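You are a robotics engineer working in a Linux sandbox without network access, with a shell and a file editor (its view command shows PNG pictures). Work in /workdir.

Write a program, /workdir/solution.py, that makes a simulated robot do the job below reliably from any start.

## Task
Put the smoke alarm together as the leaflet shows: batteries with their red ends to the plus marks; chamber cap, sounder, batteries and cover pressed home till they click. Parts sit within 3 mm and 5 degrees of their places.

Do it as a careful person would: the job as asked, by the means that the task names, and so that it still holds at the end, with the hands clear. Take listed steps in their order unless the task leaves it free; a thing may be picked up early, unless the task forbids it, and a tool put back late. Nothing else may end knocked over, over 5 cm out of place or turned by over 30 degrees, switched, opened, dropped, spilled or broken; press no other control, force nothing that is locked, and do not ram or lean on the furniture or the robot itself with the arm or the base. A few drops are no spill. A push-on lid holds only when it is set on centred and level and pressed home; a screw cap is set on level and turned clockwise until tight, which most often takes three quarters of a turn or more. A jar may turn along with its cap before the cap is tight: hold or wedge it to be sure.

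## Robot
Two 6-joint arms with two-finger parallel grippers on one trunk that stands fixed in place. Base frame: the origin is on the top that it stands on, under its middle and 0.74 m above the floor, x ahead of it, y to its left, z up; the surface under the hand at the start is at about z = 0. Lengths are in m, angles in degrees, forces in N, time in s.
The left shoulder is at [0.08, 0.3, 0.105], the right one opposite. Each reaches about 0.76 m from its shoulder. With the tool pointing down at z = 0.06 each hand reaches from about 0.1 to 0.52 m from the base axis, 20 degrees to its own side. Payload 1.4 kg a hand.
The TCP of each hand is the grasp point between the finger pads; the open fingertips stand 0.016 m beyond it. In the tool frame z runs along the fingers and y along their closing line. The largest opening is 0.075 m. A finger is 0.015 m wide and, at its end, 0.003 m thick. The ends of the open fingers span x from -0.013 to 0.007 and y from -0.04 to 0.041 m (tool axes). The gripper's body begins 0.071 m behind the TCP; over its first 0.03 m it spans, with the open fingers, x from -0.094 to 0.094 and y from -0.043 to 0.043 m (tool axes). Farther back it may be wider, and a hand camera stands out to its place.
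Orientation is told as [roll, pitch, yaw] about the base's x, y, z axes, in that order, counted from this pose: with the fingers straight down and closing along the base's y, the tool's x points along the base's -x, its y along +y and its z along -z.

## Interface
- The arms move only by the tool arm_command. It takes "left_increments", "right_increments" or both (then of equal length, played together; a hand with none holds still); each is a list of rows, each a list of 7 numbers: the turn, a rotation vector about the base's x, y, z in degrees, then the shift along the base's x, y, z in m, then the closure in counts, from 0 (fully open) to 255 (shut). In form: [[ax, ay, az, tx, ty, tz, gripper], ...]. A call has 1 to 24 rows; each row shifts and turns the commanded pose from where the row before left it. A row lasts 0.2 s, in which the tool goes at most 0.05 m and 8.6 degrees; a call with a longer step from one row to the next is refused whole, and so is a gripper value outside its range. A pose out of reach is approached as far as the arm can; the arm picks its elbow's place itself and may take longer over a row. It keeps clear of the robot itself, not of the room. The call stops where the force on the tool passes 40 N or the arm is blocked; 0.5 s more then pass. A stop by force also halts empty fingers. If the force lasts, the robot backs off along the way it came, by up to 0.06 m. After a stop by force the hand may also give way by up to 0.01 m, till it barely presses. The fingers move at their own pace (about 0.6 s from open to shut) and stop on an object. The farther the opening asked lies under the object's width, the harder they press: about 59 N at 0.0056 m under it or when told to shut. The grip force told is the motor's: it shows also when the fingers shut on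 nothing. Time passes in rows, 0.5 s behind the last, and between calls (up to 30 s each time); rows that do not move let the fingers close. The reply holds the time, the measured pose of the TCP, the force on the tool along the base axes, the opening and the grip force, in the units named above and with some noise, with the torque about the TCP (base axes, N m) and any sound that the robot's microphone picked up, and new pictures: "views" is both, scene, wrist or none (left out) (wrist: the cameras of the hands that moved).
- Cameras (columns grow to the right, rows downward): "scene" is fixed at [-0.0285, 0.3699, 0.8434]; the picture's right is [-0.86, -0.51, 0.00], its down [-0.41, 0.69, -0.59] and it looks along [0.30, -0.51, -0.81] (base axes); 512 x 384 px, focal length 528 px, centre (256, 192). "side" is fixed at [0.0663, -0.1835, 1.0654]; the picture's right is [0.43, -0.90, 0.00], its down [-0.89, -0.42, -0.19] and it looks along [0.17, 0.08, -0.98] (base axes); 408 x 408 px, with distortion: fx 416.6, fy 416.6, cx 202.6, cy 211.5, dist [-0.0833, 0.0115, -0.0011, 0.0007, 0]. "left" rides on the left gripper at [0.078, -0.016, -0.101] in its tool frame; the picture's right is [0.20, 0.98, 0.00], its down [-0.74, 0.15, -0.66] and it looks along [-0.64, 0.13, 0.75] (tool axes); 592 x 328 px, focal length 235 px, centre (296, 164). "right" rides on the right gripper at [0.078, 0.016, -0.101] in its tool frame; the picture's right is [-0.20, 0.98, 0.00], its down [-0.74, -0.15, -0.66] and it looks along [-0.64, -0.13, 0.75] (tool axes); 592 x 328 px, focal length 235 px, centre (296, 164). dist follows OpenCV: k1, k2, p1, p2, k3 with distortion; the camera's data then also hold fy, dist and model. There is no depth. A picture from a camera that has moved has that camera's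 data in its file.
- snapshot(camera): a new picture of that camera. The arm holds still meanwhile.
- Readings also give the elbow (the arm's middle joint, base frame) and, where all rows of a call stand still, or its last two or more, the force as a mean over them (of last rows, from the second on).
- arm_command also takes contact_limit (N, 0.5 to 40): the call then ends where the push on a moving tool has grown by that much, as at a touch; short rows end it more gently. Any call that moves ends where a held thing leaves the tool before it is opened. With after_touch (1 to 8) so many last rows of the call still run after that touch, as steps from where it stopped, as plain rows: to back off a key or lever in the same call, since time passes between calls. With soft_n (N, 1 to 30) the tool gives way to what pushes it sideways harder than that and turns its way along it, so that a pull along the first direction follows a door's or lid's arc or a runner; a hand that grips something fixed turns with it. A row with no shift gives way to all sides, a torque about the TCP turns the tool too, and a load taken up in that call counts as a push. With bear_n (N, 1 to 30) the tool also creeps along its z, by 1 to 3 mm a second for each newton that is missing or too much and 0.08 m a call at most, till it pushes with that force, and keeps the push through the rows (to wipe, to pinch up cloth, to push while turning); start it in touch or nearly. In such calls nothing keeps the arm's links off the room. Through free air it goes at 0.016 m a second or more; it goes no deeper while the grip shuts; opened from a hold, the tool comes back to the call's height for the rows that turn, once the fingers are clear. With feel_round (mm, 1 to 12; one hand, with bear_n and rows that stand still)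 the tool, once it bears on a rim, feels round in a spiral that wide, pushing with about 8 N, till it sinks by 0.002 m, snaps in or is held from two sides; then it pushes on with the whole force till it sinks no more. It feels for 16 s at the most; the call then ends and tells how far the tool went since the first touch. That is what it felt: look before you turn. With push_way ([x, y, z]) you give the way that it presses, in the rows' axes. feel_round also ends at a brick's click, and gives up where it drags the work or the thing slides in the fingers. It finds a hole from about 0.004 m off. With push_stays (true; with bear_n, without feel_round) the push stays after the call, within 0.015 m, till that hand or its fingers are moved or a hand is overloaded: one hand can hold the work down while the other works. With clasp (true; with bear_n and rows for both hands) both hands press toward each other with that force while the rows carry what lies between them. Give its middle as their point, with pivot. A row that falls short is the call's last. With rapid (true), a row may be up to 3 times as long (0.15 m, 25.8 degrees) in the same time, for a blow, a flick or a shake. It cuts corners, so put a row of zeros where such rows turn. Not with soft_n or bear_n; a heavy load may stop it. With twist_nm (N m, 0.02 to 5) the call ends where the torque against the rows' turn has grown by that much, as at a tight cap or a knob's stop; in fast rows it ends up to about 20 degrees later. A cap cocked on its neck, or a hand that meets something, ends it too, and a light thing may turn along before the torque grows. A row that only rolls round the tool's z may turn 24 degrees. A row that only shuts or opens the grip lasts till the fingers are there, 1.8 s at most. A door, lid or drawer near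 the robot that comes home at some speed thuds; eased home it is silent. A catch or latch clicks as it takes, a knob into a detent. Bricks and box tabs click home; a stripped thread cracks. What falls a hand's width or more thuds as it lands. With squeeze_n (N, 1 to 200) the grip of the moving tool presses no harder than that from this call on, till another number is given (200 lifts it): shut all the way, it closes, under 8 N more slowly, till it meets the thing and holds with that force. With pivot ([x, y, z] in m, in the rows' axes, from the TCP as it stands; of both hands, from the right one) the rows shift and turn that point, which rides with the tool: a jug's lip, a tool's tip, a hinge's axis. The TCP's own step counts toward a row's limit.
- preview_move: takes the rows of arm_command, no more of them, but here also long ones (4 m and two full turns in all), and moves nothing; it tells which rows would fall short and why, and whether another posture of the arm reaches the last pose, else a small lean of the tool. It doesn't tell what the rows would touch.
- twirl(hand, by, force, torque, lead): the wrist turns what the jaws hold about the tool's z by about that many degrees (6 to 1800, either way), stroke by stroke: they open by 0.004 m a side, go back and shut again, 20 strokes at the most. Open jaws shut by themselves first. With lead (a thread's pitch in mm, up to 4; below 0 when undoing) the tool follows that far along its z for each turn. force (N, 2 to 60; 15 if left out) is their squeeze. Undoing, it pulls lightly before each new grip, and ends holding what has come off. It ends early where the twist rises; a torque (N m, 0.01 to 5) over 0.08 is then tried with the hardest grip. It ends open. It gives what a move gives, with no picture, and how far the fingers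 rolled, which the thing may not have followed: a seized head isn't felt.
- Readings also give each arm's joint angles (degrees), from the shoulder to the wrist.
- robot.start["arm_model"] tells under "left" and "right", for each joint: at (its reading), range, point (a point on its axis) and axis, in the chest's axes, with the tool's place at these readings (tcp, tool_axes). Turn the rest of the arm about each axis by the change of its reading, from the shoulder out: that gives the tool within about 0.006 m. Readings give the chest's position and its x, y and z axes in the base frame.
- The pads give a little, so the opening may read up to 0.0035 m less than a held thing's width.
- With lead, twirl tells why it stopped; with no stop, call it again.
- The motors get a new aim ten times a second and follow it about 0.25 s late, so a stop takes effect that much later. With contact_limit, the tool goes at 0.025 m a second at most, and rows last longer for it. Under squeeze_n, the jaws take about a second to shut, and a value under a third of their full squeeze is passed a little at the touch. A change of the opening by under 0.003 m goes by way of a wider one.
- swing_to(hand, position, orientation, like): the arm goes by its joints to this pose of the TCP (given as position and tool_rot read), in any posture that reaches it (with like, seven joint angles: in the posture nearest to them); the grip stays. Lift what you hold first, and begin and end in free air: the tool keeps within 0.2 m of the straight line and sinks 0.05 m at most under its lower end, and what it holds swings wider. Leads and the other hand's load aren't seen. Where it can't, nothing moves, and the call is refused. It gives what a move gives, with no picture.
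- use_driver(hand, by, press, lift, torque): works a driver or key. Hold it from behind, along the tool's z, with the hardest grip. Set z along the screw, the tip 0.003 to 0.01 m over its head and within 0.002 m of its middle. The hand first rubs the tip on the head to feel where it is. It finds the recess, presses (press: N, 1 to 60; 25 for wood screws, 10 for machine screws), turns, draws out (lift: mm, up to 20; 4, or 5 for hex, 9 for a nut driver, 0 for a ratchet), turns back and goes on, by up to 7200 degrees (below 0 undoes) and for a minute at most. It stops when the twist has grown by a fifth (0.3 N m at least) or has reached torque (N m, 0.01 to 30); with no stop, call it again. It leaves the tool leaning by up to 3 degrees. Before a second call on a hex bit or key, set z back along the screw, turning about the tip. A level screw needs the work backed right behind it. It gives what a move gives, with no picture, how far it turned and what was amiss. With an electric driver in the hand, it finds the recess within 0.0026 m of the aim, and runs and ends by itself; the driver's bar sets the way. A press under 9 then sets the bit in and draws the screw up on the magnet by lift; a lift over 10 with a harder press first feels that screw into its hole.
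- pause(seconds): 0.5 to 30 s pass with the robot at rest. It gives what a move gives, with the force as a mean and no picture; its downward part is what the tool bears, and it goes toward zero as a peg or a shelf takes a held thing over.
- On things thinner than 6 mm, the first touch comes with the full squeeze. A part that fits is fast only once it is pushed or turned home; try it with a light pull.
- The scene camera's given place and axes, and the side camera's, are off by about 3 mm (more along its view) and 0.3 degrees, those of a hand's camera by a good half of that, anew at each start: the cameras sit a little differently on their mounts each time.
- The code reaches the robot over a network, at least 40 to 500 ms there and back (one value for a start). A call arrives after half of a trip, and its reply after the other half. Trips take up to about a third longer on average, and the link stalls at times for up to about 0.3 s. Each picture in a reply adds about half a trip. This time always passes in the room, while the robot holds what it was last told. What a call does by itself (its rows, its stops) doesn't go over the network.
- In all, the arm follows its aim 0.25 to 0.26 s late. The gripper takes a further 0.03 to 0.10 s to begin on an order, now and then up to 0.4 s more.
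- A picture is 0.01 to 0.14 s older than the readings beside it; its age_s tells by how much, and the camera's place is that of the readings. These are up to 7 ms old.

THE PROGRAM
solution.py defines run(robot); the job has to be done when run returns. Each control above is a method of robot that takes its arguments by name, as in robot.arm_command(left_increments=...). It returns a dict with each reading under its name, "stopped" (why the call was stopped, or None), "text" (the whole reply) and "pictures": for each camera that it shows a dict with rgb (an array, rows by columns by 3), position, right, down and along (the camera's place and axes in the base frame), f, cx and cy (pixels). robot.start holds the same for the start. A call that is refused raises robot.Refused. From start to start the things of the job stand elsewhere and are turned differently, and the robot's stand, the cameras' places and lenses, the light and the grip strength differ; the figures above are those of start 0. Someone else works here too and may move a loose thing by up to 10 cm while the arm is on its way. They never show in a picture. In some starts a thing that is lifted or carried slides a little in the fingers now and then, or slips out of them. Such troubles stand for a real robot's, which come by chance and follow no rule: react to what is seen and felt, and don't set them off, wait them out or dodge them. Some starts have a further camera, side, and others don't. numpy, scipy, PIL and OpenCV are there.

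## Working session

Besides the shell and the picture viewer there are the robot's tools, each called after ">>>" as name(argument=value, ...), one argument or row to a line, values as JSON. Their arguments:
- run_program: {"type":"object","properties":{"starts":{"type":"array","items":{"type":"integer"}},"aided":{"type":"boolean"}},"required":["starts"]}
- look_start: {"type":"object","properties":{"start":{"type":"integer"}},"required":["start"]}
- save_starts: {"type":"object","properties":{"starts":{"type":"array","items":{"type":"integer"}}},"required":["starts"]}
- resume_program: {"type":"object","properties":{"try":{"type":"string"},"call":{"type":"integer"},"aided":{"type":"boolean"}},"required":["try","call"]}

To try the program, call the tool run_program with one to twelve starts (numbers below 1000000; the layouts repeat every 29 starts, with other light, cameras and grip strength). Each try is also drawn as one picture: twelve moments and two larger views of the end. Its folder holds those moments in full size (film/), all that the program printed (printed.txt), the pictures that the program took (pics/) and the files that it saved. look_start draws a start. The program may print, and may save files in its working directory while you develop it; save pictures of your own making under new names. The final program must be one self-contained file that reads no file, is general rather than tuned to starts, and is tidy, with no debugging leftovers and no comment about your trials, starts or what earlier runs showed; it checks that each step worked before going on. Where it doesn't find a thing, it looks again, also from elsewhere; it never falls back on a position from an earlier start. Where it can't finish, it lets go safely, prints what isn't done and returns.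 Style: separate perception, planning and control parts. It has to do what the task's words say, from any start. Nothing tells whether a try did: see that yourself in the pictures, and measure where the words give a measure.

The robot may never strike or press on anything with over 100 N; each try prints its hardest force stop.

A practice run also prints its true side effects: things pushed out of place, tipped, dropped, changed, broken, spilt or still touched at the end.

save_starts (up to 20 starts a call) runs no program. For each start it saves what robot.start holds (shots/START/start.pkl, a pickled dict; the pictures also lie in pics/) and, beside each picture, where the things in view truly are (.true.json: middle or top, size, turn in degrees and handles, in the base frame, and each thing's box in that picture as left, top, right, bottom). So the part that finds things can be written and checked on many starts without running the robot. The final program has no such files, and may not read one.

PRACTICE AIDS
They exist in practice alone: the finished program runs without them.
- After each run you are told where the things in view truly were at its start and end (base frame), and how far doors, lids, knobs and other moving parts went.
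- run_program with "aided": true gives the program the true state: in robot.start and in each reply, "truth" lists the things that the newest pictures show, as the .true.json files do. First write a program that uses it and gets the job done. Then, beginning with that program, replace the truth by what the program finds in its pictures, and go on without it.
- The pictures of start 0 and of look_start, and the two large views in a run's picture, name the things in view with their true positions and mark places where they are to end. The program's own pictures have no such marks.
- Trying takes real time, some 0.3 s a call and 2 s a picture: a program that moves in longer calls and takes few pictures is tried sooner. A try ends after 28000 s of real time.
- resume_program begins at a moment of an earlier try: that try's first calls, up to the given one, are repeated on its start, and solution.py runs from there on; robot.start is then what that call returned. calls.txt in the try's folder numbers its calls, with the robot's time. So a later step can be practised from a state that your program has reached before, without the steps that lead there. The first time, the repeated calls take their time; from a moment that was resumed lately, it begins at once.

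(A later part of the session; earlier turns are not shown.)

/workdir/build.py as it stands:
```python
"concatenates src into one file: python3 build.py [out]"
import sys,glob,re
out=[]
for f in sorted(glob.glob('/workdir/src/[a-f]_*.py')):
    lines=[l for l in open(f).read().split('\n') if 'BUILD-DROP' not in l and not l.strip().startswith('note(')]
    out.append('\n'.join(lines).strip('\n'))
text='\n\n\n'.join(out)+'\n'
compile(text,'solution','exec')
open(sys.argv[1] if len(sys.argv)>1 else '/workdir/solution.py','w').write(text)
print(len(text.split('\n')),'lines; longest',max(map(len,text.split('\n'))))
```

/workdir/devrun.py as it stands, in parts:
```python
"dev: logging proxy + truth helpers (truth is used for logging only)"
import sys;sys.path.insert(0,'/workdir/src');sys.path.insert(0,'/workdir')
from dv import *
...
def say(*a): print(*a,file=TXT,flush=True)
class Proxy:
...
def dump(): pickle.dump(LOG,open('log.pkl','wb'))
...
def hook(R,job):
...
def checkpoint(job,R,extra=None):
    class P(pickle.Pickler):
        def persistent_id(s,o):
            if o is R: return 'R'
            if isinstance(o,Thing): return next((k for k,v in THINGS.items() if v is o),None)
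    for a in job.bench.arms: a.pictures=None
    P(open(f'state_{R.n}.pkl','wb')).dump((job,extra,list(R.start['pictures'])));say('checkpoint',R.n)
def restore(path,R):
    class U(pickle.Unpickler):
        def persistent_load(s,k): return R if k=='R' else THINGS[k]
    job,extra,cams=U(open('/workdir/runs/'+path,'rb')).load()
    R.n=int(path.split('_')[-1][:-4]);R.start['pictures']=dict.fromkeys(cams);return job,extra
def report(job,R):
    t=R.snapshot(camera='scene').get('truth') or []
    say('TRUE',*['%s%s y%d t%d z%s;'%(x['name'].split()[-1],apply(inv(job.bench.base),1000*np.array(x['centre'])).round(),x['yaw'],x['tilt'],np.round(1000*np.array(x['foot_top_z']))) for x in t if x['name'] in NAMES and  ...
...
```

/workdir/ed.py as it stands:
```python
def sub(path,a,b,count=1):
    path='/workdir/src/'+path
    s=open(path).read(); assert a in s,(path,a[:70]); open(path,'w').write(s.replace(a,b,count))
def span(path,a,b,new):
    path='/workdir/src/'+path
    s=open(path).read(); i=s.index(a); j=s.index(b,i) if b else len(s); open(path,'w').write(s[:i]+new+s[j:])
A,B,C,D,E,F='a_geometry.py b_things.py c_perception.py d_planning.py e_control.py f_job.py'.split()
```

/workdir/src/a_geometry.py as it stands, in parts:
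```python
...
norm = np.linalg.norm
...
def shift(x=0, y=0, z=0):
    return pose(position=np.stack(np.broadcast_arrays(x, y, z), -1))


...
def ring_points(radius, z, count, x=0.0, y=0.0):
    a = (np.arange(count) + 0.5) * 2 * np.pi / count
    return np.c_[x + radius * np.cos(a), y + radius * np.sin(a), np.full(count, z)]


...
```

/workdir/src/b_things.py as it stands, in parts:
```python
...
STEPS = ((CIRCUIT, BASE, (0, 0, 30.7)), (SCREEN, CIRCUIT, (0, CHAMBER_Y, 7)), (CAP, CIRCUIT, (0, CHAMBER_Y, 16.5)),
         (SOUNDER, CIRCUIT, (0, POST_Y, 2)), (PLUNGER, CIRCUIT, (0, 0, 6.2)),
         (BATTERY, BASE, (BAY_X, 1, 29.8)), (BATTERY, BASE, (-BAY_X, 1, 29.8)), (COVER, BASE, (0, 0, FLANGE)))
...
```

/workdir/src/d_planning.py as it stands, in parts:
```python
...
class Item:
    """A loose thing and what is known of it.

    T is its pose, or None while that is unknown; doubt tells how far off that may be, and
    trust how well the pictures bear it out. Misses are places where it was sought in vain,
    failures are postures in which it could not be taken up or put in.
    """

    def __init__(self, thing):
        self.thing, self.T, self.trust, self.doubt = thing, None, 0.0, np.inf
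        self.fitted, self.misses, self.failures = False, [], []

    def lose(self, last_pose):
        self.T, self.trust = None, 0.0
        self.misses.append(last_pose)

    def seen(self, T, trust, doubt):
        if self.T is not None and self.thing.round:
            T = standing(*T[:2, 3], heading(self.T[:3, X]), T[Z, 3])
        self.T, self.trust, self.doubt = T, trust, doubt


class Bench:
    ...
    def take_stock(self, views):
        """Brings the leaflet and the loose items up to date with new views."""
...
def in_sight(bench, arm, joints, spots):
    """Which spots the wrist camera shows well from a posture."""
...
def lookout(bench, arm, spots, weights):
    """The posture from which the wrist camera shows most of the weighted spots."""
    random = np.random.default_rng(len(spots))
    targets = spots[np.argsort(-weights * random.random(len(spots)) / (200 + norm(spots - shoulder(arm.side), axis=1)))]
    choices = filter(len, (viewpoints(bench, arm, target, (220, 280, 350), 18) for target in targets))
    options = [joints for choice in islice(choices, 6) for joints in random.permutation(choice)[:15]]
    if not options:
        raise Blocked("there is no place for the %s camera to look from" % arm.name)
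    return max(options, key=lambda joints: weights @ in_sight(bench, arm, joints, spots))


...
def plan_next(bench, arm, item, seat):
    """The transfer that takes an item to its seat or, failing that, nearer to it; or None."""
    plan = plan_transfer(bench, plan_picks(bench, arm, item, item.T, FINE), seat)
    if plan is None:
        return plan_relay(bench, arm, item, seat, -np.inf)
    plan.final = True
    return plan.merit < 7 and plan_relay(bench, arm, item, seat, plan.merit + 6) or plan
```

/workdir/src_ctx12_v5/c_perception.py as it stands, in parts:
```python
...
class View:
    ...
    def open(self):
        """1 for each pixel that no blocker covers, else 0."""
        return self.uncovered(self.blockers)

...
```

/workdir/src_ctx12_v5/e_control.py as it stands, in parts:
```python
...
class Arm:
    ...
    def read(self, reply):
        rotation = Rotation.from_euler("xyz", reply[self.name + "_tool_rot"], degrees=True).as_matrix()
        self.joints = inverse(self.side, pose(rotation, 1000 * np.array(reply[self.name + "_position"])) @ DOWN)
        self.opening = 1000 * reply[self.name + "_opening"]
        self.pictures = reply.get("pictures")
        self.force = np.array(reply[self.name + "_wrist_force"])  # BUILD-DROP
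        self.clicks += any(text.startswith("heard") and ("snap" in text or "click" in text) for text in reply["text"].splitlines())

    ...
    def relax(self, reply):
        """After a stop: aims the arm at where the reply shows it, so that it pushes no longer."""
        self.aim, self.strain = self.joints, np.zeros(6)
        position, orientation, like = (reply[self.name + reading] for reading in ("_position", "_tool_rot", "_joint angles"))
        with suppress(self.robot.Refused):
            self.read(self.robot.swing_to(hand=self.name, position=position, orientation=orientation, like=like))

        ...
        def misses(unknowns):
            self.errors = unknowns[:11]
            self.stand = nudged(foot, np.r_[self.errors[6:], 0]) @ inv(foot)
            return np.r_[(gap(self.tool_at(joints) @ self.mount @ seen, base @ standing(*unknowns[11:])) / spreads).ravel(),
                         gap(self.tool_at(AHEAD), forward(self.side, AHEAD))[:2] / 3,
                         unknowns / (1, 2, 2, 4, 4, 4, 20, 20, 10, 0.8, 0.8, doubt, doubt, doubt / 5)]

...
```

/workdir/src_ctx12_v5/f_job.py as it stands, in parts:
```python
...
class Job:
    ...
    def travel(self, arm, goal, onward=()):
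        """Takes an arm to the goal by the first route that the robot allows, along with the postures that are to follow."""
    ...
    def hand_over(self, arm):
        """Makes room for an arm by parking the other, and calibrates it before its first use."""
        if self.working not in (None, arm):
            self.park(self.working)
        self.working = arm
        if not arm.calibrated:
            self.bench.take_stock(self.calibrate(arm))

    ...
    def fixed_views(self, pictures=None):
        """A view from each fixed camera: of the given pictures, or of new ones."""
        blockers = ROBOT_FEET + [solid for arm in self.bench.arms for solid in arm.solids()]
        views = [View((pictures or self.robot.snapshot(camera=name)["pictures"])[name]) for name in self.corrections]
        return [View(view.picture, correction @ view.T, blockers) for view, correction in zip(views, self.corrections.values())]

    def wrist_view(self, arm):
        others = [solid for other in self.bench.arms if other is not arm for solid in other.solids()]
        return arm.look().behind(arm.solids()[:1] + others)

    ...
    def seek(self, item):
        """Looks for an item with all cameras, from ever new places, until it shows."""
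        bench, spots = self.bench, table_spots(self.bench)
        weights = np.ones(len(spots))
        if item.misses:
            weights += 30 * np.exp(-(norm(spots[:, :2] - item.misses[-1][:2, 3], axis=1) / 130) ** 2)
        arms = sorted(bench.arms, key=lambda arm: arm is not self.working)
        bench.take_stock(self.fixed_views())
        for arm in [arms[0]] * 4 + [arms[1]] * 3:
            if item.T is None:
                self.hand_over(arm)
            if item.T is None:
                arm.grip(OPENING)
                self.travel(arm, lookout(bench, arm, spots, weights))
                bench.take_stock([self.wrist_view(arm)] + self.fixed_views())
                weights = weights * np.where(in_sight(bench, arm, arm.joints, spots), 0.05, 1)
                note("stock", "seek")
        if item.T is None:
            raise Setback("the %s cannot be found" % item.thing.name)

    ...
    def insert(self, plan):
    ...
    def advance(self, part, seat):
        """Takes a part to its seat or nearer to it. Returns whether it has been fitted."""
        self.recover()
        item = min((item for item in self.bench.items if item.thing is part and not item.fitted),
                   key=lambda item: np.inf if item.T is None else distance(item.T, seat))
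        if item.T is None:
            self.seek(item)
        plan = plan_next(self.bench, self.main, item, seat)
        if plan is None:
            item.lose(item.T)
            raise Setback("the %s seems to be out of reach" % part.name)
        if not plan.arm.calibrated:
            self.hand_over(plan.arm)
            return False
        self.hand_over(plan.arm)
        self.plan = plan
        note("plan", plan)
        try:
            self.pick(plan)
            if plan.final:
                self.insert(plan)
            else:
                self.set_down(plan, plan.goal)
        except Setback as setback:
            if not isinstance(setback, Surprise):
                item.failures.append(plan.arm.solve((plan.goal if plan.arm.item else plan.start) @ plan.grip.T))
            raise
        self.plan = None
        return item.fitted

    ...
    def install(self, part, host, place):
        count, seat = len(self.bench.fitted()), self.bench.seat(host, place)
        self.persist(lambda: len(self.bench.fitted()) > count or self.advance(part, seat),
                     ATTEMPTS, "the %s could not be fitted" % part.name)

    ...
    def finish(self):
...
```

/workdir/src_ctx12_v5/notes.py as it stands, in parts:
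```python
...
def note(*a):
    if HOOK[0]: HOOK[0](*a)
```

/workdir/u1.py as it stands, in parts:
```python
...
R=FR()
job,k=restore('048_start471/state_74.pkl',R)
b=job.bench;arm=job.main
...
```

```bash
cd /workdir && cat > e3.py <<'E'
from ed import *
sub(D,'random = np.random.default_rng(len(spots))','random = np.random.default_rng()')
span(F,'                self.travel(arm, lookout(bench','                note("stock", "seek")','''                posture = lookout(bench, arm, spots, weights)
                with suppress(Blocked):
                    self.travel(arm, posture)
                bench.take_stock([self.wrist_view(arm)] + self.fixed_views())
                weights = weights * np.where(in_sight(bench, arm, posture, spots), 0.05, 1)
''')
E
python3 e3.py; python3 build.py tmp/x.py; cat lint.py | head -20
cat > solution.py <<'E'
import sys,os; sys.path.insert(0,'/workdir')
from devrun import *
def run(robot):
    R=Proxy(robot)
    job,k0=restore('048_start471/state_74.pkl',R);hook(R,job)
    for a in job.bench.arms: a.read(robot.start)
    job.main.relax(robot.start)
    r=job.bench.arms[1];r.relax(robot.start)
    try:
        for k,st in list(enumerate(STEPS))[k0:4]:
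            checkpoint(job,R,k);say('=====',st[0].name);job.install(*st)
        say('DONE')
    except Exception: say(traceback.format_exc())
    job.finish();report(job,R);dump()
E
```

```text
2054 lines; longest 131
import ast,re,collections
src=open('/workdir/solution.py').read();t=ast.parse(src)
used=collections.Counter(re.findall(r'[A-Za-z_]\w*',src))
for n in ast.walk(t):
    if isinstance(n,(ast.FunctionDef,ast.ClassDef)) and used[n.name]<2: print('unused def',n.name)
    if isinstance(n,ast.Name) and isinstance(n.ctx,ast.Store) and used[n.id]<2: print('unused name',n.id)
    if isinstance(n,ast.Attribute) and isinstance(n.ctx,ast.Store):
        if not any(isinstance(m,ast.Attribute) and m.attr==n.attr and isinstance(m.ctx,ast.Load) for m in ast.walk(t)): print('write-only attr',n.attr)
    if isinstance(n,ast.FunctionDef):
        st={m.id for m in ast.walk(n) if isinstance(m,ast.Name) and isinstance(m.ctx,ast.Store)}|{a.arg for a in n.args.args}
        ld={m.id for m in ast.walk(n) if isinstance(m,ast.Name) and isinstance(m.ctx,ast.Load)}
        if st-ld-{'_','self'}: print('unused local',n.name,st-ld-{'_','self'})
top=collections.Counter(n.name for n in t.body if isinstance(n,(ast.FunctionDef,ast.ClassDef)));print([k for k,v in top.items() if v>1])
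print([(i+1,len(l)) for i,l in enumerate(src.split('\n')) if len(l)>132])
```

>>> resume_program(
  try="047_start471",
  call=88,
  aided=true,
)

```text
start 471: the program ran to its end; ended at 335 s after 108 calls; force stops 0; side effects: none; picture: runs/050_start471/film.png
truly, at the start (base frame, m): circuit board middle [0.379, 0.615, 0.013], turned -34.0 degrees; insect screen middle [0.345, 0.469, 0.005], turned 16.0 degrees; red test plunger middle [0.208, 0.338, 0.022], turned 128.0 degrees; chamber cap middle [0.57, 0.414, 0.006], turned -90.0 degrees; sounder middle [0.313, 0.402, 0.008], turned -141.0 degrees; blue battery middle [0.098, -0.005, 0.007], turned -140.0 degrees; blue battery middle [0.135, 0.174, 0.007], turned 112.0 degrees; alarm cover middle [0.438, -0.205, 0.027], turned 128.0 degrees; battery rest middle [0.265, 0.025, 0.006], turned -90.0 degrees; white pizza box lid flap middle [0.21, -0.682, 0.002], turned to 0.0 degrees (shut 90.0, open 0.0)
truly, at the end (base frame, m): circuit board middle [0.321, 0.209, 0.043], turned -90.0 degrees; insect screen middle [0.321, 0.177, 0.042], turned -60.0 degrees; red test plunger middle [0.208, 0.338, 0.022], turned 128.0 degrees; chamber cap middle [0.32, 0.177, 0.053], turned -97.0 degrees; sounder middle [0.321, 0.241, 0.04], turned -127.0 degrees; blue battery middle [0.098, -0.005, 0.007], turned -140.0 degrees; blue battery middle [0.135, 0.174, 0.007], turned 112.0 degrees; alarm cover middle [0.438, -0.205, 0.027], turned 128.0 degrees; battery rest middle [0.265, 0.025, 0.006], turned -90.0 degrees; white pizza box lid flap middle [0.21, -0.682, 0.002], turned to 0.0 degrees (shut 90.0, open 0.0)
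truly, parts that move: white pizza box lid flap turns from 90 (shut) to 0 (open) degrees: 0 at the start, 0 to 0 on the way, 0 at the end
Setback: the chamber cap lies otherwise than thought.
```

```bash
cd /workdir && python3 build.py && python3 lint.py; cut -c1-200 runs/050_start471/dev.txt | head -24
```

```text
2054 lines; longest 131
unused local fingers_outline {'eye'}
unused local leaflet_outline {'eye'}
unused def run
[]
[]
checkpoint 76
===== chamber cap
76 t=178 cpu=1 PLAN left chamber cap final from [255. 206.  -0.] to [  0. -32.  48.] merit 9.1 open 62 tips [0.  0.  3.5] cost 6.0
80 stock hover cap:5(t0.9,d4) sounder:1(t0.8,d5) plunger:6(t0.8,d22) battery:1/-2(t0.8,d19) battery:2/-10(t0.6,d27) cover:4(t0.5,d12) rest:4(t0.8,d5) leaflet:3
80 Setback: the chamber cap lies otherwise than thought 
81 t=185 cpu=2 PLAN left chamber cap RELAY from [317. 192.  -0.] to [-35. 280.  -0.] merit 6.3 open 75 tips [0.  0.  3.5] cost 14.35
86 stock hover cap:14(t0.9,d4) sounder:1(t0.8,d5) plunger:6(t0.8,d22) battery:1/-2(t0.8,d19) battery:2/-10(t0.6,d27) cover:4(t0.5,d12) rest:4(t0.8,d5) leaflet:3
86 look chamber cap [-7.7   5.1   6.68  0.18 -0.17 -0.  ] 0.83 
89 look chamber cap [-0.05  2.18  0.13  0.23 -0.66  0.  ] 0.97 
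91 look chamber cap [ 0.07  0.01 -0.12  0.12 -0.3  -0.  ] 0.83 
100  hold [ 0.31  0.37  0.03  0.05 -0.36 -0.  ] 0.94 at [ 4.24  0.36 18.22] open 36.7 true [319.4 206.1  21. ] yaw -96.0 tilt 1 span [15. 27.]
104  hold [-0.04  0.09  0.06  0.02 -0.12 -0.  ] 0.94 at [ 4.21  0.45 18.28] open 36.7 true [-36.5 275.   15. ] yaw -36.0 tilt 2 span [ 9. 21.]
105    lower [-0.67 -0.2   9.64 -0.11  0.3   0.22] F [0.2 0.4 0.6]
106    lower [-0.24  0.86  6.27  0.06  0.05  0.22] F [0.  0.1 1.6]
107    lower [ 1.31  0.73  4.17  0.11 -0.15  0.06] F [-0.5 -0.2  2.3]
108    lower [ 1.86  2.47  4.07  0.51 -0.61  0.22] F [ 0.2 -0.3  3. ]
109    lower [ 2.59  2.04  3.8   0.57 -0.69  0.12] F [0.5 0.2 3.7]
111 t=235 cpu=4 PLAN left chamber cap final from [-35. 280.  -0.] to [  0. -32.  48.] merit 18.4 open 62 tips [0.  0.  3.5] cost 0.0
115 stock hover cap:6(t0.9,d4) sounder:4(t0.8,d4) plunger:6(t0.8,d22) battery:1/-2(t0.8,d19) battery:2/-10(t0.6,d27) cover:4(t0.5,d12) rest:4(t0.8,d5) leaflet:?
115 look chamber cap [-0.49 -0.93  1.49 -0.08 -0.05 -0.  ] 0.92 
117 look chamber cap [ 0.37  0.05  0.12 -0.01  0.03 -0.  ] 1.00 
119 look chamber cap [-0.32 -0.45  0.61  0.06 -0.01  0.  ] 0.97 
123  hold [ 0.12  0.66  0.13 -0.04  0.34  0.  ] 0.92 at [ 2.61  0.66 18.49] open 36.6 true [-35.5 278.   21. ] yaw -36.0 tilt 0 span [15. 27.]
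126  hold [-0.1  -0.07  0.18 -0.03  0.    0.  ] 0.83 at [ 2.51  0.58 18.67] open 36.6 true [  1.1 -33.6  71. ] yaw -96.0 tilt 0 span [65. 77.]
```

View /workdir/runs/050_start471/film.png

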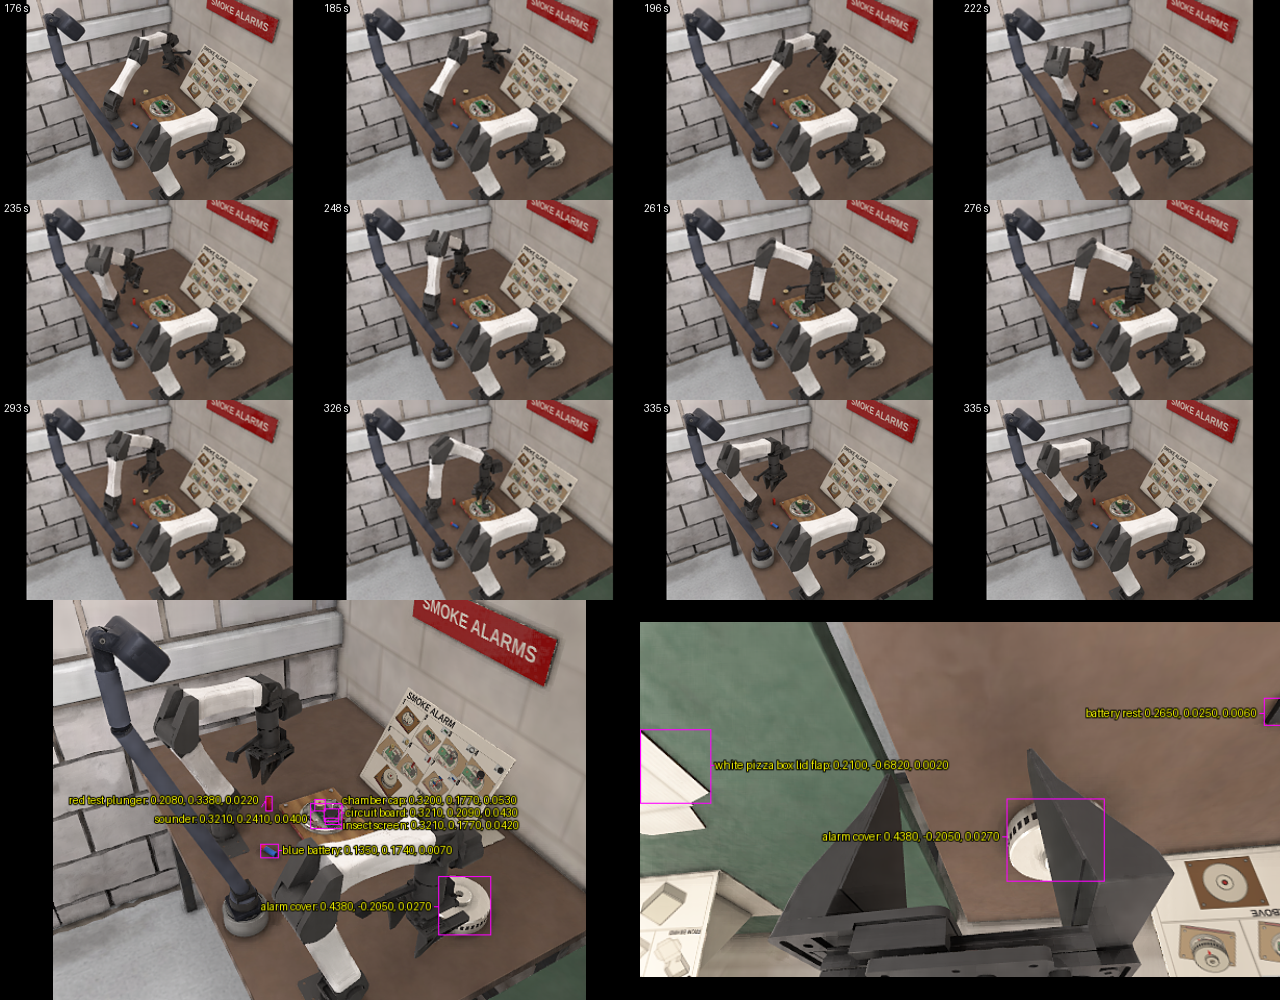

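```bash
cd /workdir && cat > solution.py <<'E'
import sys,os; sys.path.insert(0,'/workdir')
from devrun import *
def run(robot):
    R=Proxy(robot)
    job,k0=restore('048_start471/state_74.pkl',R);hook(R,job)
    for a in job.bench.arms: a.read(robot.start)
    job.main.relax(robot.start)
    r=job.bench.arms[1];r.relax(robot.start)
    try:
        job.hand_over(r)
        it=job.bench.items[2];it.lose(it.T)
        for k,st in list(enumerate(STEPS))[k0:3]:
            checkpoint(job,R,k);say('=====',st[0].name);job.install(*st)
        say('DONE')
    except Exception: say(traceback.format_exc())
    job.finish();report(job,R);dump()
E
```

```text
(no output)
```

>>> resume_program(
  try="047_start471",
  call=88,
  aided=true,
)

```text
start 471: the program ran to its end; ended at 1475 s after 812 calls; force stops 0; side effects: none; picture: runs/051_start471/film.png
truly, at the start (base frame, m): circuit board middle [0.379, 0.615, 0.013], turned -34.0 degrees; insect screen middle [0.345, 0.469, 0.005], turned 16.0 degrees; red test plunger middle [0.208, 0.338, 0.022], turned 128.0 degrees; chamber cap middle [0.57, 0.414, 0.006], turned -90.0 degrees; sounder middle [0.313, 0.402, 0.008], turned -141.0 degrees; blue battery middle [0.098, -0.005, 0.007], turned -140.0 degrees; blue battery middle [0.135, 0.174, 0.007], turned 112.0 degrees; alarm cover middle [0.438, -0.205, 0.027], turned 128.0 degrees; battery rest middle [0.265, 0.025, 0.006], turned -90.0 degrees; white pizza box lid flap middle [0.21, -0.682, 0.002], turned to 0.0 degrees (shut 90.0, open 0.0)
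truly, at the end (base frame, m): circuit board middle [0.32, 0.21, 0.043], turned -90.0 degrees; insect screen middle [0.321, 0.177, 0.042], turned -60.0 degrees; red test plunger middle [0.208, 0.338, 0.022], turned 128.0 degrees; chamber cap middle [0.633, 0.4, 0.006], turned -95.0 degrees; sounder middle [0.313, 0.402, 0.008], turned -141.0 degrees; blue battery middle [0.135, 0.174, 0.007], turned 112.0 degrees; alarm cover middle [0.438, -0.205, 0.027], turned 128.0 degrees; battery rest middle [0.265, 0.025, 0.006], turned -90.0 degrees; white pizza box lid flap middle [0.21, -0.682, 0.002], turned to 0.0 degrees (shut 90.0, open 0.0)
truly, parts that move: white pizza box lid flap turns from 90 (shut) to 0 (open) degrees: 0 at the start, 0 to 0 on the way, 0 at the end; white pizza box right lid wing turns from 90 (shut) to 0 (open) degrees: 0 at the start, 0 to 0 on the way, 0 at the end
Setback: the chamber cap seems to be out of reach.
Setback: the chamber cap cannot be found.
Setback: the chamber cap cannot be found.
Setback: the chamber cap seems to be out of reach.
Setback: the chamber cap is not where it was.
Setback: the chamber cap cannot be found.
Setback: the chamber cap seems to be out of reach.
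Setback: the chamber cap cannot be found.
Setback: the chamber cap is not where it was.
Setback: the chamber cap cannot be found.
Setback: the chamber cap is not where it was.
Setback: the chamber cap cannot be found.
Setback: the chamber cap is not where it was.
Setback: the chamber cap is not where it was.
Setback: the chamber cap cannot be found.
Setback: the chamber cap cannot be found.
Setback: the chamber cap cannot be found.
Setback: the chamber cap cannot be found.
Setback: the chamber cap cannot be found.
Setback: the chamber cap is not where it was.
Setback: the chamber cap is not where it was.
Setback: the chamber cap seems to be out of reach.
Setback: the chamber cap cannot be found.
Setback: the chamber cap seems to be out of reach.
```

```bash
cd /workdir && python3 build.py; sed -E 's/ sounder:.*leaflet/ L/; s/stock seek //' runs/051_start471/dev.txt | cut -c1-110 | awk '/cap:None/{printf ".";next}{print}' | head -70; ls runs/051_start471/pics | wc -l; ls runs/051_start471/pics | grep -E "left.png" | head -30 | tr '\n' ' '
```

```text
2054 lines; longest 131
94 calibrated right [ 0.68  1.08 -0.1  -0.55  2.27  0.6  -4.87  2.8   1.81 -0.26 -1.32] [319.29 210.64] -0.659
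checkpoint 94
===== chamber cap
....126 cap:27(t0.7,d12) L:5
126 Setback: the chamber cap seems to be out of reach 
.......165 Setback: the chamber cap cannot be found 
.......206 Setback: the chamber cap cannot be found 
.218 cap:12(t0.8,d6) L:3
218 Setback: the chamber cap seems to be out of reach 
..235 cap:?(t0.5,d38) L:?
235 t=436 cpu=67 PLAN left chamber cap final from [-67. 351.  -0.] to [  0. -32.  48.] merit 18.4 open 62 tips
239 stock hover cap:?(t0.2,d43) L:?
239 look chamber cap [0. 0. 0. 0. 0. 0.] 0.00 
239 Setback: the chamber cap is not where it was 
.......281 Setback: the chamber cap cannot be found 
...305 cap:527(t0.6,d29) L:4
305 Setback: the chamber cap seems to be out of reach 
.......345 Setback: the chamber cap cannot be found 
.....380 cap:?(t0.5,d25) L:?
380 t=665 cpu=131 PLAN right chamber cap RELAY from [ -97. -416.    0.] to [-140. -210.    0.] merit 21.9 open
384 stock hover cap:?(t0.2,d30) L:?
384 look chamber cap [-4.93  0.78 -0.43 -0.   -0.    0.  ] 0.00 
384 Setback: the chamber cap is not where it was 
.......427 Setback: the chamber cap cannot be found 
...450 cap:?(t0.4,d42) L:?
450 t=774 cpu=160 PLAN left chamber cap final from [ 96. 461.  -0.] to [  0. -32.  48.] merit 14.6 open 62 tip
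455 stock hover cap:?(t0.1,d47) L:?
455 look chamber cap [0. 0. 0. 0. 0. 0.] 0.00 
455 Setback: the chamber cap is not where it was 
.......497 Setback: the chamber cap cannot be found 
..514 cap:?(t0.5,d28) L:?
516 t=894 cpu=186 PLAN left chamber cap final from [ -42. -250.    0.] to [  0. -32.  48.] merit 18.3 open 62 
520 stock hover cap:?(t0.2,d33) L:4
520 look chamber cap [ 1.53 43.65 -1.1  -0.01 -0.   -0.  ] 0.23 
520 Setback: the chamber cap is not where it was 
523 t=903 cpu=188 PLAN left chamber cap final from [132. 411.  -0.] to [  0. -32.  48.] merit 15.2 open 62 tip
527 stock hover cap:282(t0.3,d47) L:?
527 look chamber cap [ 2.29 -2.54  0.67 -0.   -0.   -0.  ] 0.00 
527 Setback: the chamber cap is not where it was 
.......568 Setback: the chamber cap cannot be found 
.......609 Setback: the chamber cap cannot be found 
.......648 Setback: the chamber cap cannot be found 
.......688 Setback: the chamber cap cannot be found 
.......727 Setback: the chamber cap cannot be found 
.740 cap:626(t0.4,d18) L:?
742 t=1245 cpu=283 PLAN left chamber cap final from [-254.  -77.    0.] to [  0. -32.  48.] merit 18.3 open 62
746 stock hover cap:?(t0.1,d23) L:?
746 look chamber cap [ 0.  0.  0.  0.  0. -0.] 0.00 
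746 Setback: the chamber cap is not where it was 
.....782 cap:265(t0.4,d35) L:?
785 t=1314 cpu=299 PLAN left chamber cap final from [ 54. 127.  -0.] to [  0. -32.  48.] merit 17.3 open 62 ti
789 stock hover cap:?(t0.4,d40) L:8
789 look chamber cap [ 0.49 -3.44  5.49  0.01 -0.01  0.  ] 0.00 
789 Setback: the chamber cap is not where it was 
...813 cap:12(t0.7,d7) L:4
813 Setback: the chamber cap seems to be out of reach 
.......852 Setback: the chamber cap cannot be found 
....883 cap:13(t0.8,d6) L:3
883 Setback: the chamber cap seems to be out of reach 
Traceback (most recent call last):
  File "solution.py", line 13, in run
    checkpoint(job,R,k);say('=====',st[0].name);job.install(*st)
                                                ~~~~~~~~~~~^^^^^
  File "/workdir/src/f_job.py", line 371, in install
    self.persist(lambda: len(self.bench.fitted()) > count or self.advance(part, seat),
    ~~~~~~~~~~~~^^^^^^^^^^^^^^^^^^^^^^^^^^^^^^^^^^^^^^^^^^^^^^^^^^^^^^^^^^^^^^^^^^^^^^
  File "/workdir/src/f_job.py", line 367, in persist
    raise Setback(complaint)
892
113_left.png 166_left.png 173_left.png 178_left.png 183_left.png 188_left.png 236_left.png 241_left.png 246_left.png 253_left.png 258_left.png 265_left.png 270_left.png 275_left.png 281_left.png 288_left.png 293_left.png 298_left.png 303_left.png 375_left.png 380_left.png 385_left.png 392_left.png 397_left.png 402_left.png 408_left.png 456_left.png 461_left.png 467_left.png 475_left.png 
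```

View /workdir/runs/051_start471/film.png

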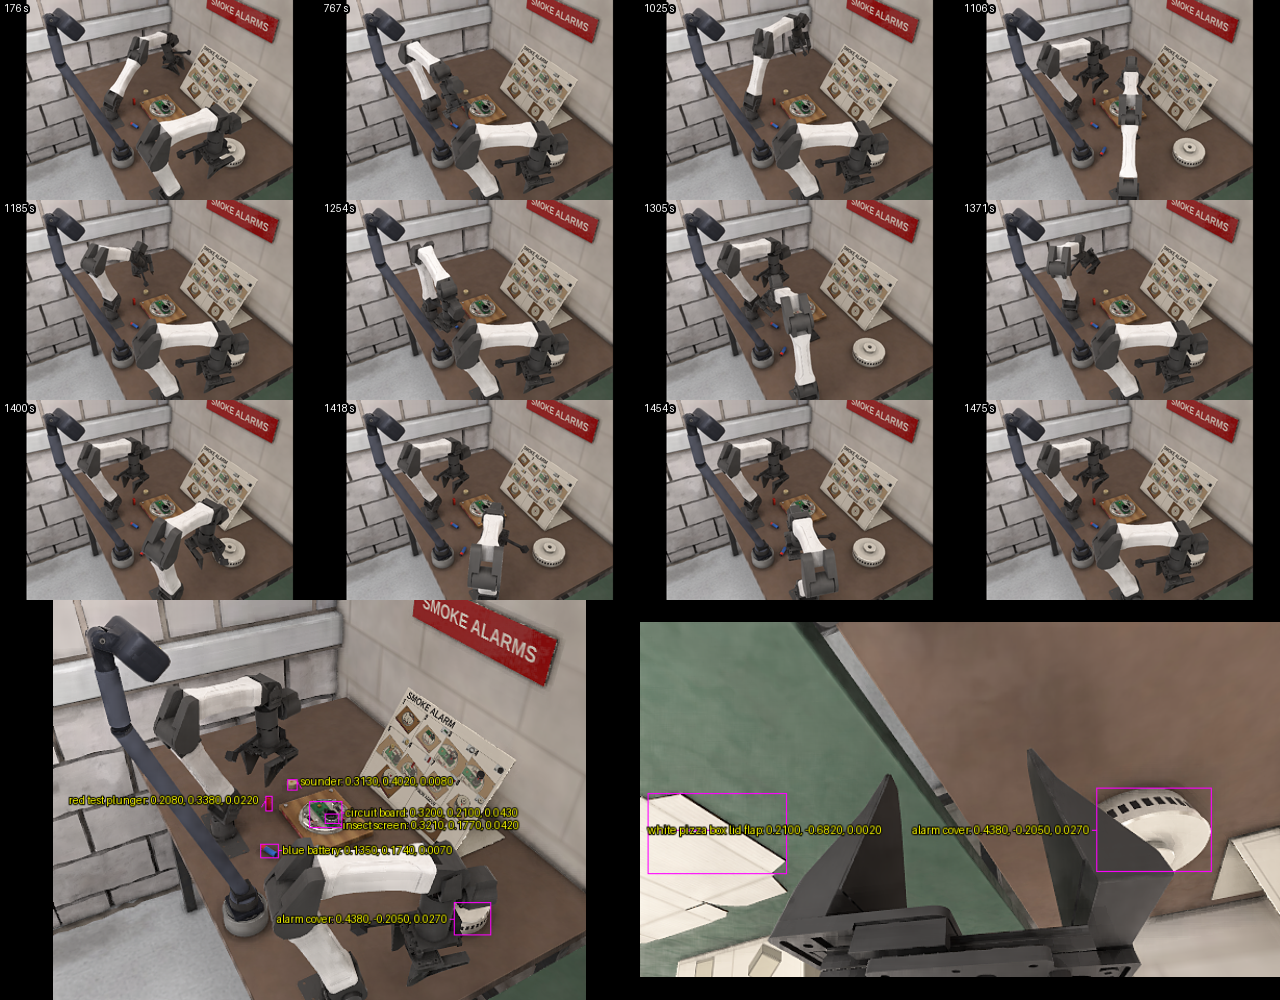

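```bash
cd /workdir && cat > e4.py <<'E'
from ed import *
span(D,'    T is its pose, or None while','    def lose(self','''    T is its pose, or None while that is unknown; doubt tells how far off that may be, and
    trust how well the pictures bear it out. The trace is where it last showed clearly. Misses are
    places where it was sought in vain, failures are postures in which it could not be taken up or put in.
    """

    def __init__(self, thing):
        self.thing, self.T, self.trust, self.doubt = thing, None, 0.0, np.inf
        self.fitted, self.trace, self.misses, self.failures = False, [], [], []

''')
sub(D,'''        self.T, self.trust, self.doubt = T, trust, doubt
''','''        self.T, self.trust, self.doubt = T, trust, doubt
        self.trace = [T] if trust > 0.62 else self.trace
''')
sub(F,'''        if item.misses:
            weights += 30 * np.exp(-(norm(spots[:, :2] - item.misses[-1][:2, 3], axis=1) / 130) ** 2)
''','''        for T in item.trace + item.misses[-1:]:
            weights += 30 * np.exp(-(norm(spots[:, :2] - T[:2, 3], axis=1) / 130) ** 2)
''')
s=open('/workdir/src/'+D).read().rstrip('\n')
open('/workdir/src/'+D,'w').write(s+'''


def plan_nearby(bench, arm, item, seat):
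    """The same for an item that seems out of reach, but may prove to lie a little aside once the hand is over it."""
    told = item.T
    for step in ring_points(min(item.doubt + 12, 28), 0, 8):
        item.T = shift(*step) @ told
        plan, item.T = plan_next(bench, arm, item, seat), told
        if plan:
            return plan
''')
sub(F,'plan = plan_next(self.bench, self.main, item, seat)\n','plan = plan_next(self.bench, self.main, item, seat) or plan_nearby(self.bench, self.main, item, seat)\n')
E
python3 e4.py; python3 build.py tmp/x.py; cp runs/051_start471/solution.py solution.py; cp solution.py tmp/seek_test.py; sed -i 's/^def run(robot):/import f_job\nf_job.ATTEMPTS=12\ndef run(robot):/' solution.py; cat solution.py | head -8
```

```text
2065 lines; longest 131
import sys,os; sys.path.insert(0,'/workdir')
from devrun import *
import f_job
f_job.ATTEMPTS=12
def run(robot):
    R=Proxy(robot)
    job,k0=restore('048_start471/state_74.pkl',R);hook(R,job)
    for a in job.bench.arms: a.read(robot.start)
```

>>> resume_program(
  try="047_start471",
  call=88,
  aided=true,
)

```text
start 471: the program ran to its end; ended at 224 s after 23 calls; force stops 0; side effects: none; picture: runs/052_start471/film.png
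truly, at the start (base frame, m): circuit board middle [0.379, 0.615, 0.013], turned -34.0 degrees; insect screen middle [0.345, 0.469, 0.005], turned 16.0 degrees; red test plunger middle [0.208, 0.338, 0.022], turned 128.0 degrees; chamber cap middle [0.57, 0.414, 0.006], turned -90.0 degrees; sounder middle [0.313, 0.402, 0.008], turned -141.0 degrees; blue battery middle [0.098, -0.005, 0.007], turned -140.0 degrees; blue battery middle [0.135, 0.174, 0.007], turned 112.0 degrees; alarm cover middle [0.438, -0.205, 0.027], turned 128.0 degrees; battery rest middle [0.265, 0.025, 0.006], turned -90.0 degrees; white pizza box lid flap middle [0.21, -0.682, 0.002], turned to 0.0 degrees (shut 90.0, open 0.0)
truly, at the end (base frame, m): circuit board middle [0.32, 0.21, 0.043], turned -90.0 degrees; insect screen middle [0.321, 0.177, 0.042], turned -60.0 degrees; red test plunger middle [0.208, 0.338, 0.022], turned 128.0 degrees; chamber cap middle [0.633, 0.4, 0.006], turned -95.0 degrees; sounder middle [0.313, 0.402, 0.008], turned -141.0 degrees; blue battery middle [0.098, -0.005, 0.007], turned -140.0 degrees; blue battery middle [0.135, 0.174, 0.007], turned 112.0 degrees; alarm cover middle [0.438, -0.205, 0.027], turned 128.0 degrees; battery rest middle [0.265, 0.025, 0.006], turned -90.0 degrees; white pizza box lid flap middle [0.21, -0.682, 0.002], turned to 0.0 degrees (shut 90.0, open 0.0)
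truly, parts that move: white pizza box lid flap turns from 90 (shut) to 0 (open) degrees: 0 at the start, 0 to 0 on the way, 0 at the end
```

```bash
cd /workdir && tail -20 runs/052_start471/dev.txt | cut -c1-160 | grep -v "\^\^" | tail -6; sed -i 's/^    for a in job.bench.arms: a.read(robot.start)/    for i in job.bench.items: i.trace=[i.T]\n&/' solution.py; cp solution.py tmp/seek_test.py
```

```text
    item.seen(T, rating, doubt)
  File "/workdir/src/d_planning.py", line 32, in seen
    self.trace = [T] if trust > 0.62 else self.trace
AttributeError: 'Item' object has no attribute 'trace'

TRUE board[ 1. -1. 43.] y-90 t0 z[30. 56.]; screen[  2. -34.  42.] y-60 t0 z[37. 47.];
```

>>> resume_program(
  try="047_start471",
  call=88,
  aided=true,
)

```text
start 471: the program ran to its end; ended at 373 s after 107 calls; force stops 0; side effects: none; picture: runs/053_start471/film.png
truly, at the start (base frame, m): circuit board middle [0.379, 0.615, 0.013], turned -34.0 degrees; insect screen middle [0.345, 0.469, 0.005], turned 16.0 degrees; red test plunger middle [0.208, 0.338, 0.022], turned 128.0 degrees; chamber cap middle [0.57, 0.414, 0.006], turned -90.0 degrees; sounder middle [0.313, 0.402, 0.008], turned -141.0 degrees; blue battery middle [0.098, -0.005, 0.007], turned -140.0 degrees; blue battery middle [0.135, 0.174, 0.007], turned 112.0 degrees; alarm cover middle [0.438, -0.205, 0.027], turned 128.0 degrees; battery rest middle [0.265, 0.025, 0.006], turned -90.0 degrees; white pizza box lid flap middle [0.21, -0.682, 0.002], turned to 0.0 degrees (shut 90.0, open 0.0)
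truly, at the end (base frame, m): circuit board middle [0.32, 0.21, 0.043], turned -90.0 degrees; insect screen middle [0.321, 0.177, 0.042], turned -60.0 degrees; red test plunger middle [0.208, 0.338, 0.022], turned 128.0 degrees; chamber cap middle [0.633, 0.4, 0.006], turned -95.0 degrees; sounder middle [0.313, 0.402, 0.008], turned -141.0 degrees; blue battery middle [0.135, 0.174, 0.007], turned 112.0 degrees; alarm cover middle [0.438, -0.205, 0.027], turned 128.0 degrees; battery rest middle [0.265, 0.025, 0.006], turned -90.0 degrees; white pizza box lid flap middle [0.21, -0.682, 0.002], turned to 0.0 degrees (shut 90.0, open 0.0)
truly, parts that move: white pizza box lid flap turns from 90 (shut) to 0 (open) degrees: 0 at the start, 0 to 0 on the way, 0 at the end
Setback: the chamber cap is not where it was.
Setback: the chamber cap is not where it was.
Setback: the chamber cap is not where it was.
Setback: the chamber cap lies otherwise than thought.
Setback: there is no room for the hand at the chamber cap.
Setback: there is no room for the hand at the chamber cap.
Setback: there is no room for the hand at the chamber cap.
Setback: there is no room for the hand at the chamber cap.
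Setback: there is no room for the hand at the chamber cap.
Setback: there is no room for the hand at the chamber cap.
Setback: there is no room for the hand at the chamber cap.
Setback: there is no room for the hand at the chamber cap.
```

```bash
cd /workdir && sed -E 's/ sounder:.*leaflet/ L/; s/stock seek //' runs/053_start471/dev.txt | cut -c1-150 | awk '/cap:None/{printf ".";next}{print}' | head -52
```

```text
94 calibrated right [ 0.61  1.27 -0.02 -0.72  2.07  0.57 -5.25  2.73  3.09 -0.28 -1.49] [319.29 210.64] -0.659876796242231
checkpoint 94
===== chamber cap
.106 cap:524(t0.5,d9) L:?
108 t=243 cpu=13 PLAN left chamber cap RELAY from [ -35. -201.    0.] to [-140. -210.    0.] merit 16.2 open 75 tips [0.  0.  3.5] cost 5.35
112 stock hover cap:?(t0.2,d14) L:1
112 look chamber cap [-7.01 -0.66 -0.39  0.   -0.01 -0.  ] 0.00 
112 Setback: the chamber cap is not where it was 
115 t=252 cpu=16 PLAN left chamber cap final from [133. 490.  -0.] to [  0. -32.  48.] merit 7.5 open 62 tips [0.  0.  3.5] cost 6.0
120 stock hover cap:?(t0.2,d48) L:?
120 look chamber cap [ 0.  0.  0. -0.  0. -0.] 0.00 
120 Setback: the chamber cap is not where it was 
129 cap:29(t0.6,d16) L:1
129 t=278 cpu=20 PLAN left chamber cap RELAY from [352. 217.  -0.] to [-35. 280.  -0.] merit 10.3 open 75 tips [0.  0.  3.5] cost 14.35
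132 stock hover cap:46(t0.3,d21) L:1
132 look chamber cap [-31.56 -26.42   4.57  -0.28  -0.1   -0.  ] 0.00 
132 Setback: the chamber cap is not where it was 
140 cap:28(t0.7,d13) L:1
140 t=297 cpu=27 PLAN left chamber cap RELAY from [349. 218.  -0.] to [-35. 280.  -0.] merit 11.1 open 75 tips [0.  0.  3.5] cost 14.35
143 stock hover cap:18(t0.5,d4) L:1
143 Setback: the chamber cap lies otherwise than thought 
144 t=308 cpu=28 PLAN left chamber cap RELAY from [336. 204.  -0.] to [-35. 280.  -0.] merit 8.4 open 75 tips [0.  0.  3.5] cost 14.35
147 stock hover cap:14(t0.7,d4) L:1
147 look chamber cap [-8.68  3.78  7.06  0.2  -0.31  0.  ] 0.94 
147 Setback: there is no room for the hand at the chamber cap 
148 t=314 cpu=29 PLAN left chamber cap RELAY from [323. 207.   7.] to [-35. 280.  -0.] merit 11.2 open 75 tips [0.  0.  3.5] cost 14.35
151 stock hover cap:15(t0.8,d4) L:1
151 look chamber cap [-8.72  3.5   6.76 -0.01 -0.42  0.  ] 0.96 
151 Setback: there is no room for the hand at the chamber cap 
152 t=321 cpu=30 PLAN left chamber cap RELAY from [323. 207.   7.] to [-35. 280.  -0.] merit 11.2 open 75 tips [0.  0.  3.5] cost 14.35
155 stock hover cap:15(t0.8,d4) L:1
155 look chamber cap [-9.04  3.62  6.92  0.19 -0.34 -0.  ] 0.92 
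155 Setback: there is no room for the hand at the chamber cap 
156 t=328 cpu=31 PLAN left chamber cap RELAY from [323. 207.   7.] to [-35. 280.  -0.] merit 11.2 open 75 tips [0.  0.  3.5] cost 14.35
159 stock hover cap:14(t0.8,d4) L:1
159 look chamber cap [-8.34  2.76  6.37  0.14 -0.12  0.  ] 0.96 
159 Setback: there is no room for the hand at the chamber cap 
160 t=336 cpu=32 PLAN left chamber cap RELAY from [323. 208.   6.] to [-35. 280.  -0.] merit 11.2 open 75 tips [0.  0.  3.5] cost 14.35
163 stock hover cap:16(t0.8,d4) L:1
163 look chamber cap [-9.57  3.98  6.24  0.07 -0.18  0.  ] 0.93 
163 Setback: there is no room for the hand at the chamber cap 
164 t=343 cpu=33 PLAN left chamber cap RELAY from [323. 206.   6.] to [-35. 280.  -0.] merit 10.9 open 75 tips [0.  0.  3.5] cost 14.35
167 stock hover cap:14(t0.8,d4) L:1
167 look chamber cap [-6.3   2.23  5.06  0.25 -0.12  0.  ] 0.89 
167 Setback: there is no room for the hand at the chamber cap 
168 t=350 cpu=34 PLAN left chamber cap RELAY from [325. 205.   5.] to [-35. 280.  -0.] merit 9.0 open 75 tips [0.  0.  3.5] cost 14.35
171 stock hover cap:16(t0.8,d4) L:1
171 look chamber cap [-8.32  3.32  6.06  0.17 -0.09  0.  ] 0.97 
171 Setback: there is no room for the hand at the chamber cap 
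172 t=358 cpu=35 PLAN left chamber cap RELAY from [324. 204.   6.] to [-35. 280.  -0.] merit 8.8 open 75 tips [0.  0.  3.5] cost 14.35
176 stock hover cap:15(t0.8,d4) L:1
176 look chamber cap [-7.6   2.83  5.95  0.11 -0.12  0.  ] 0.97 
```

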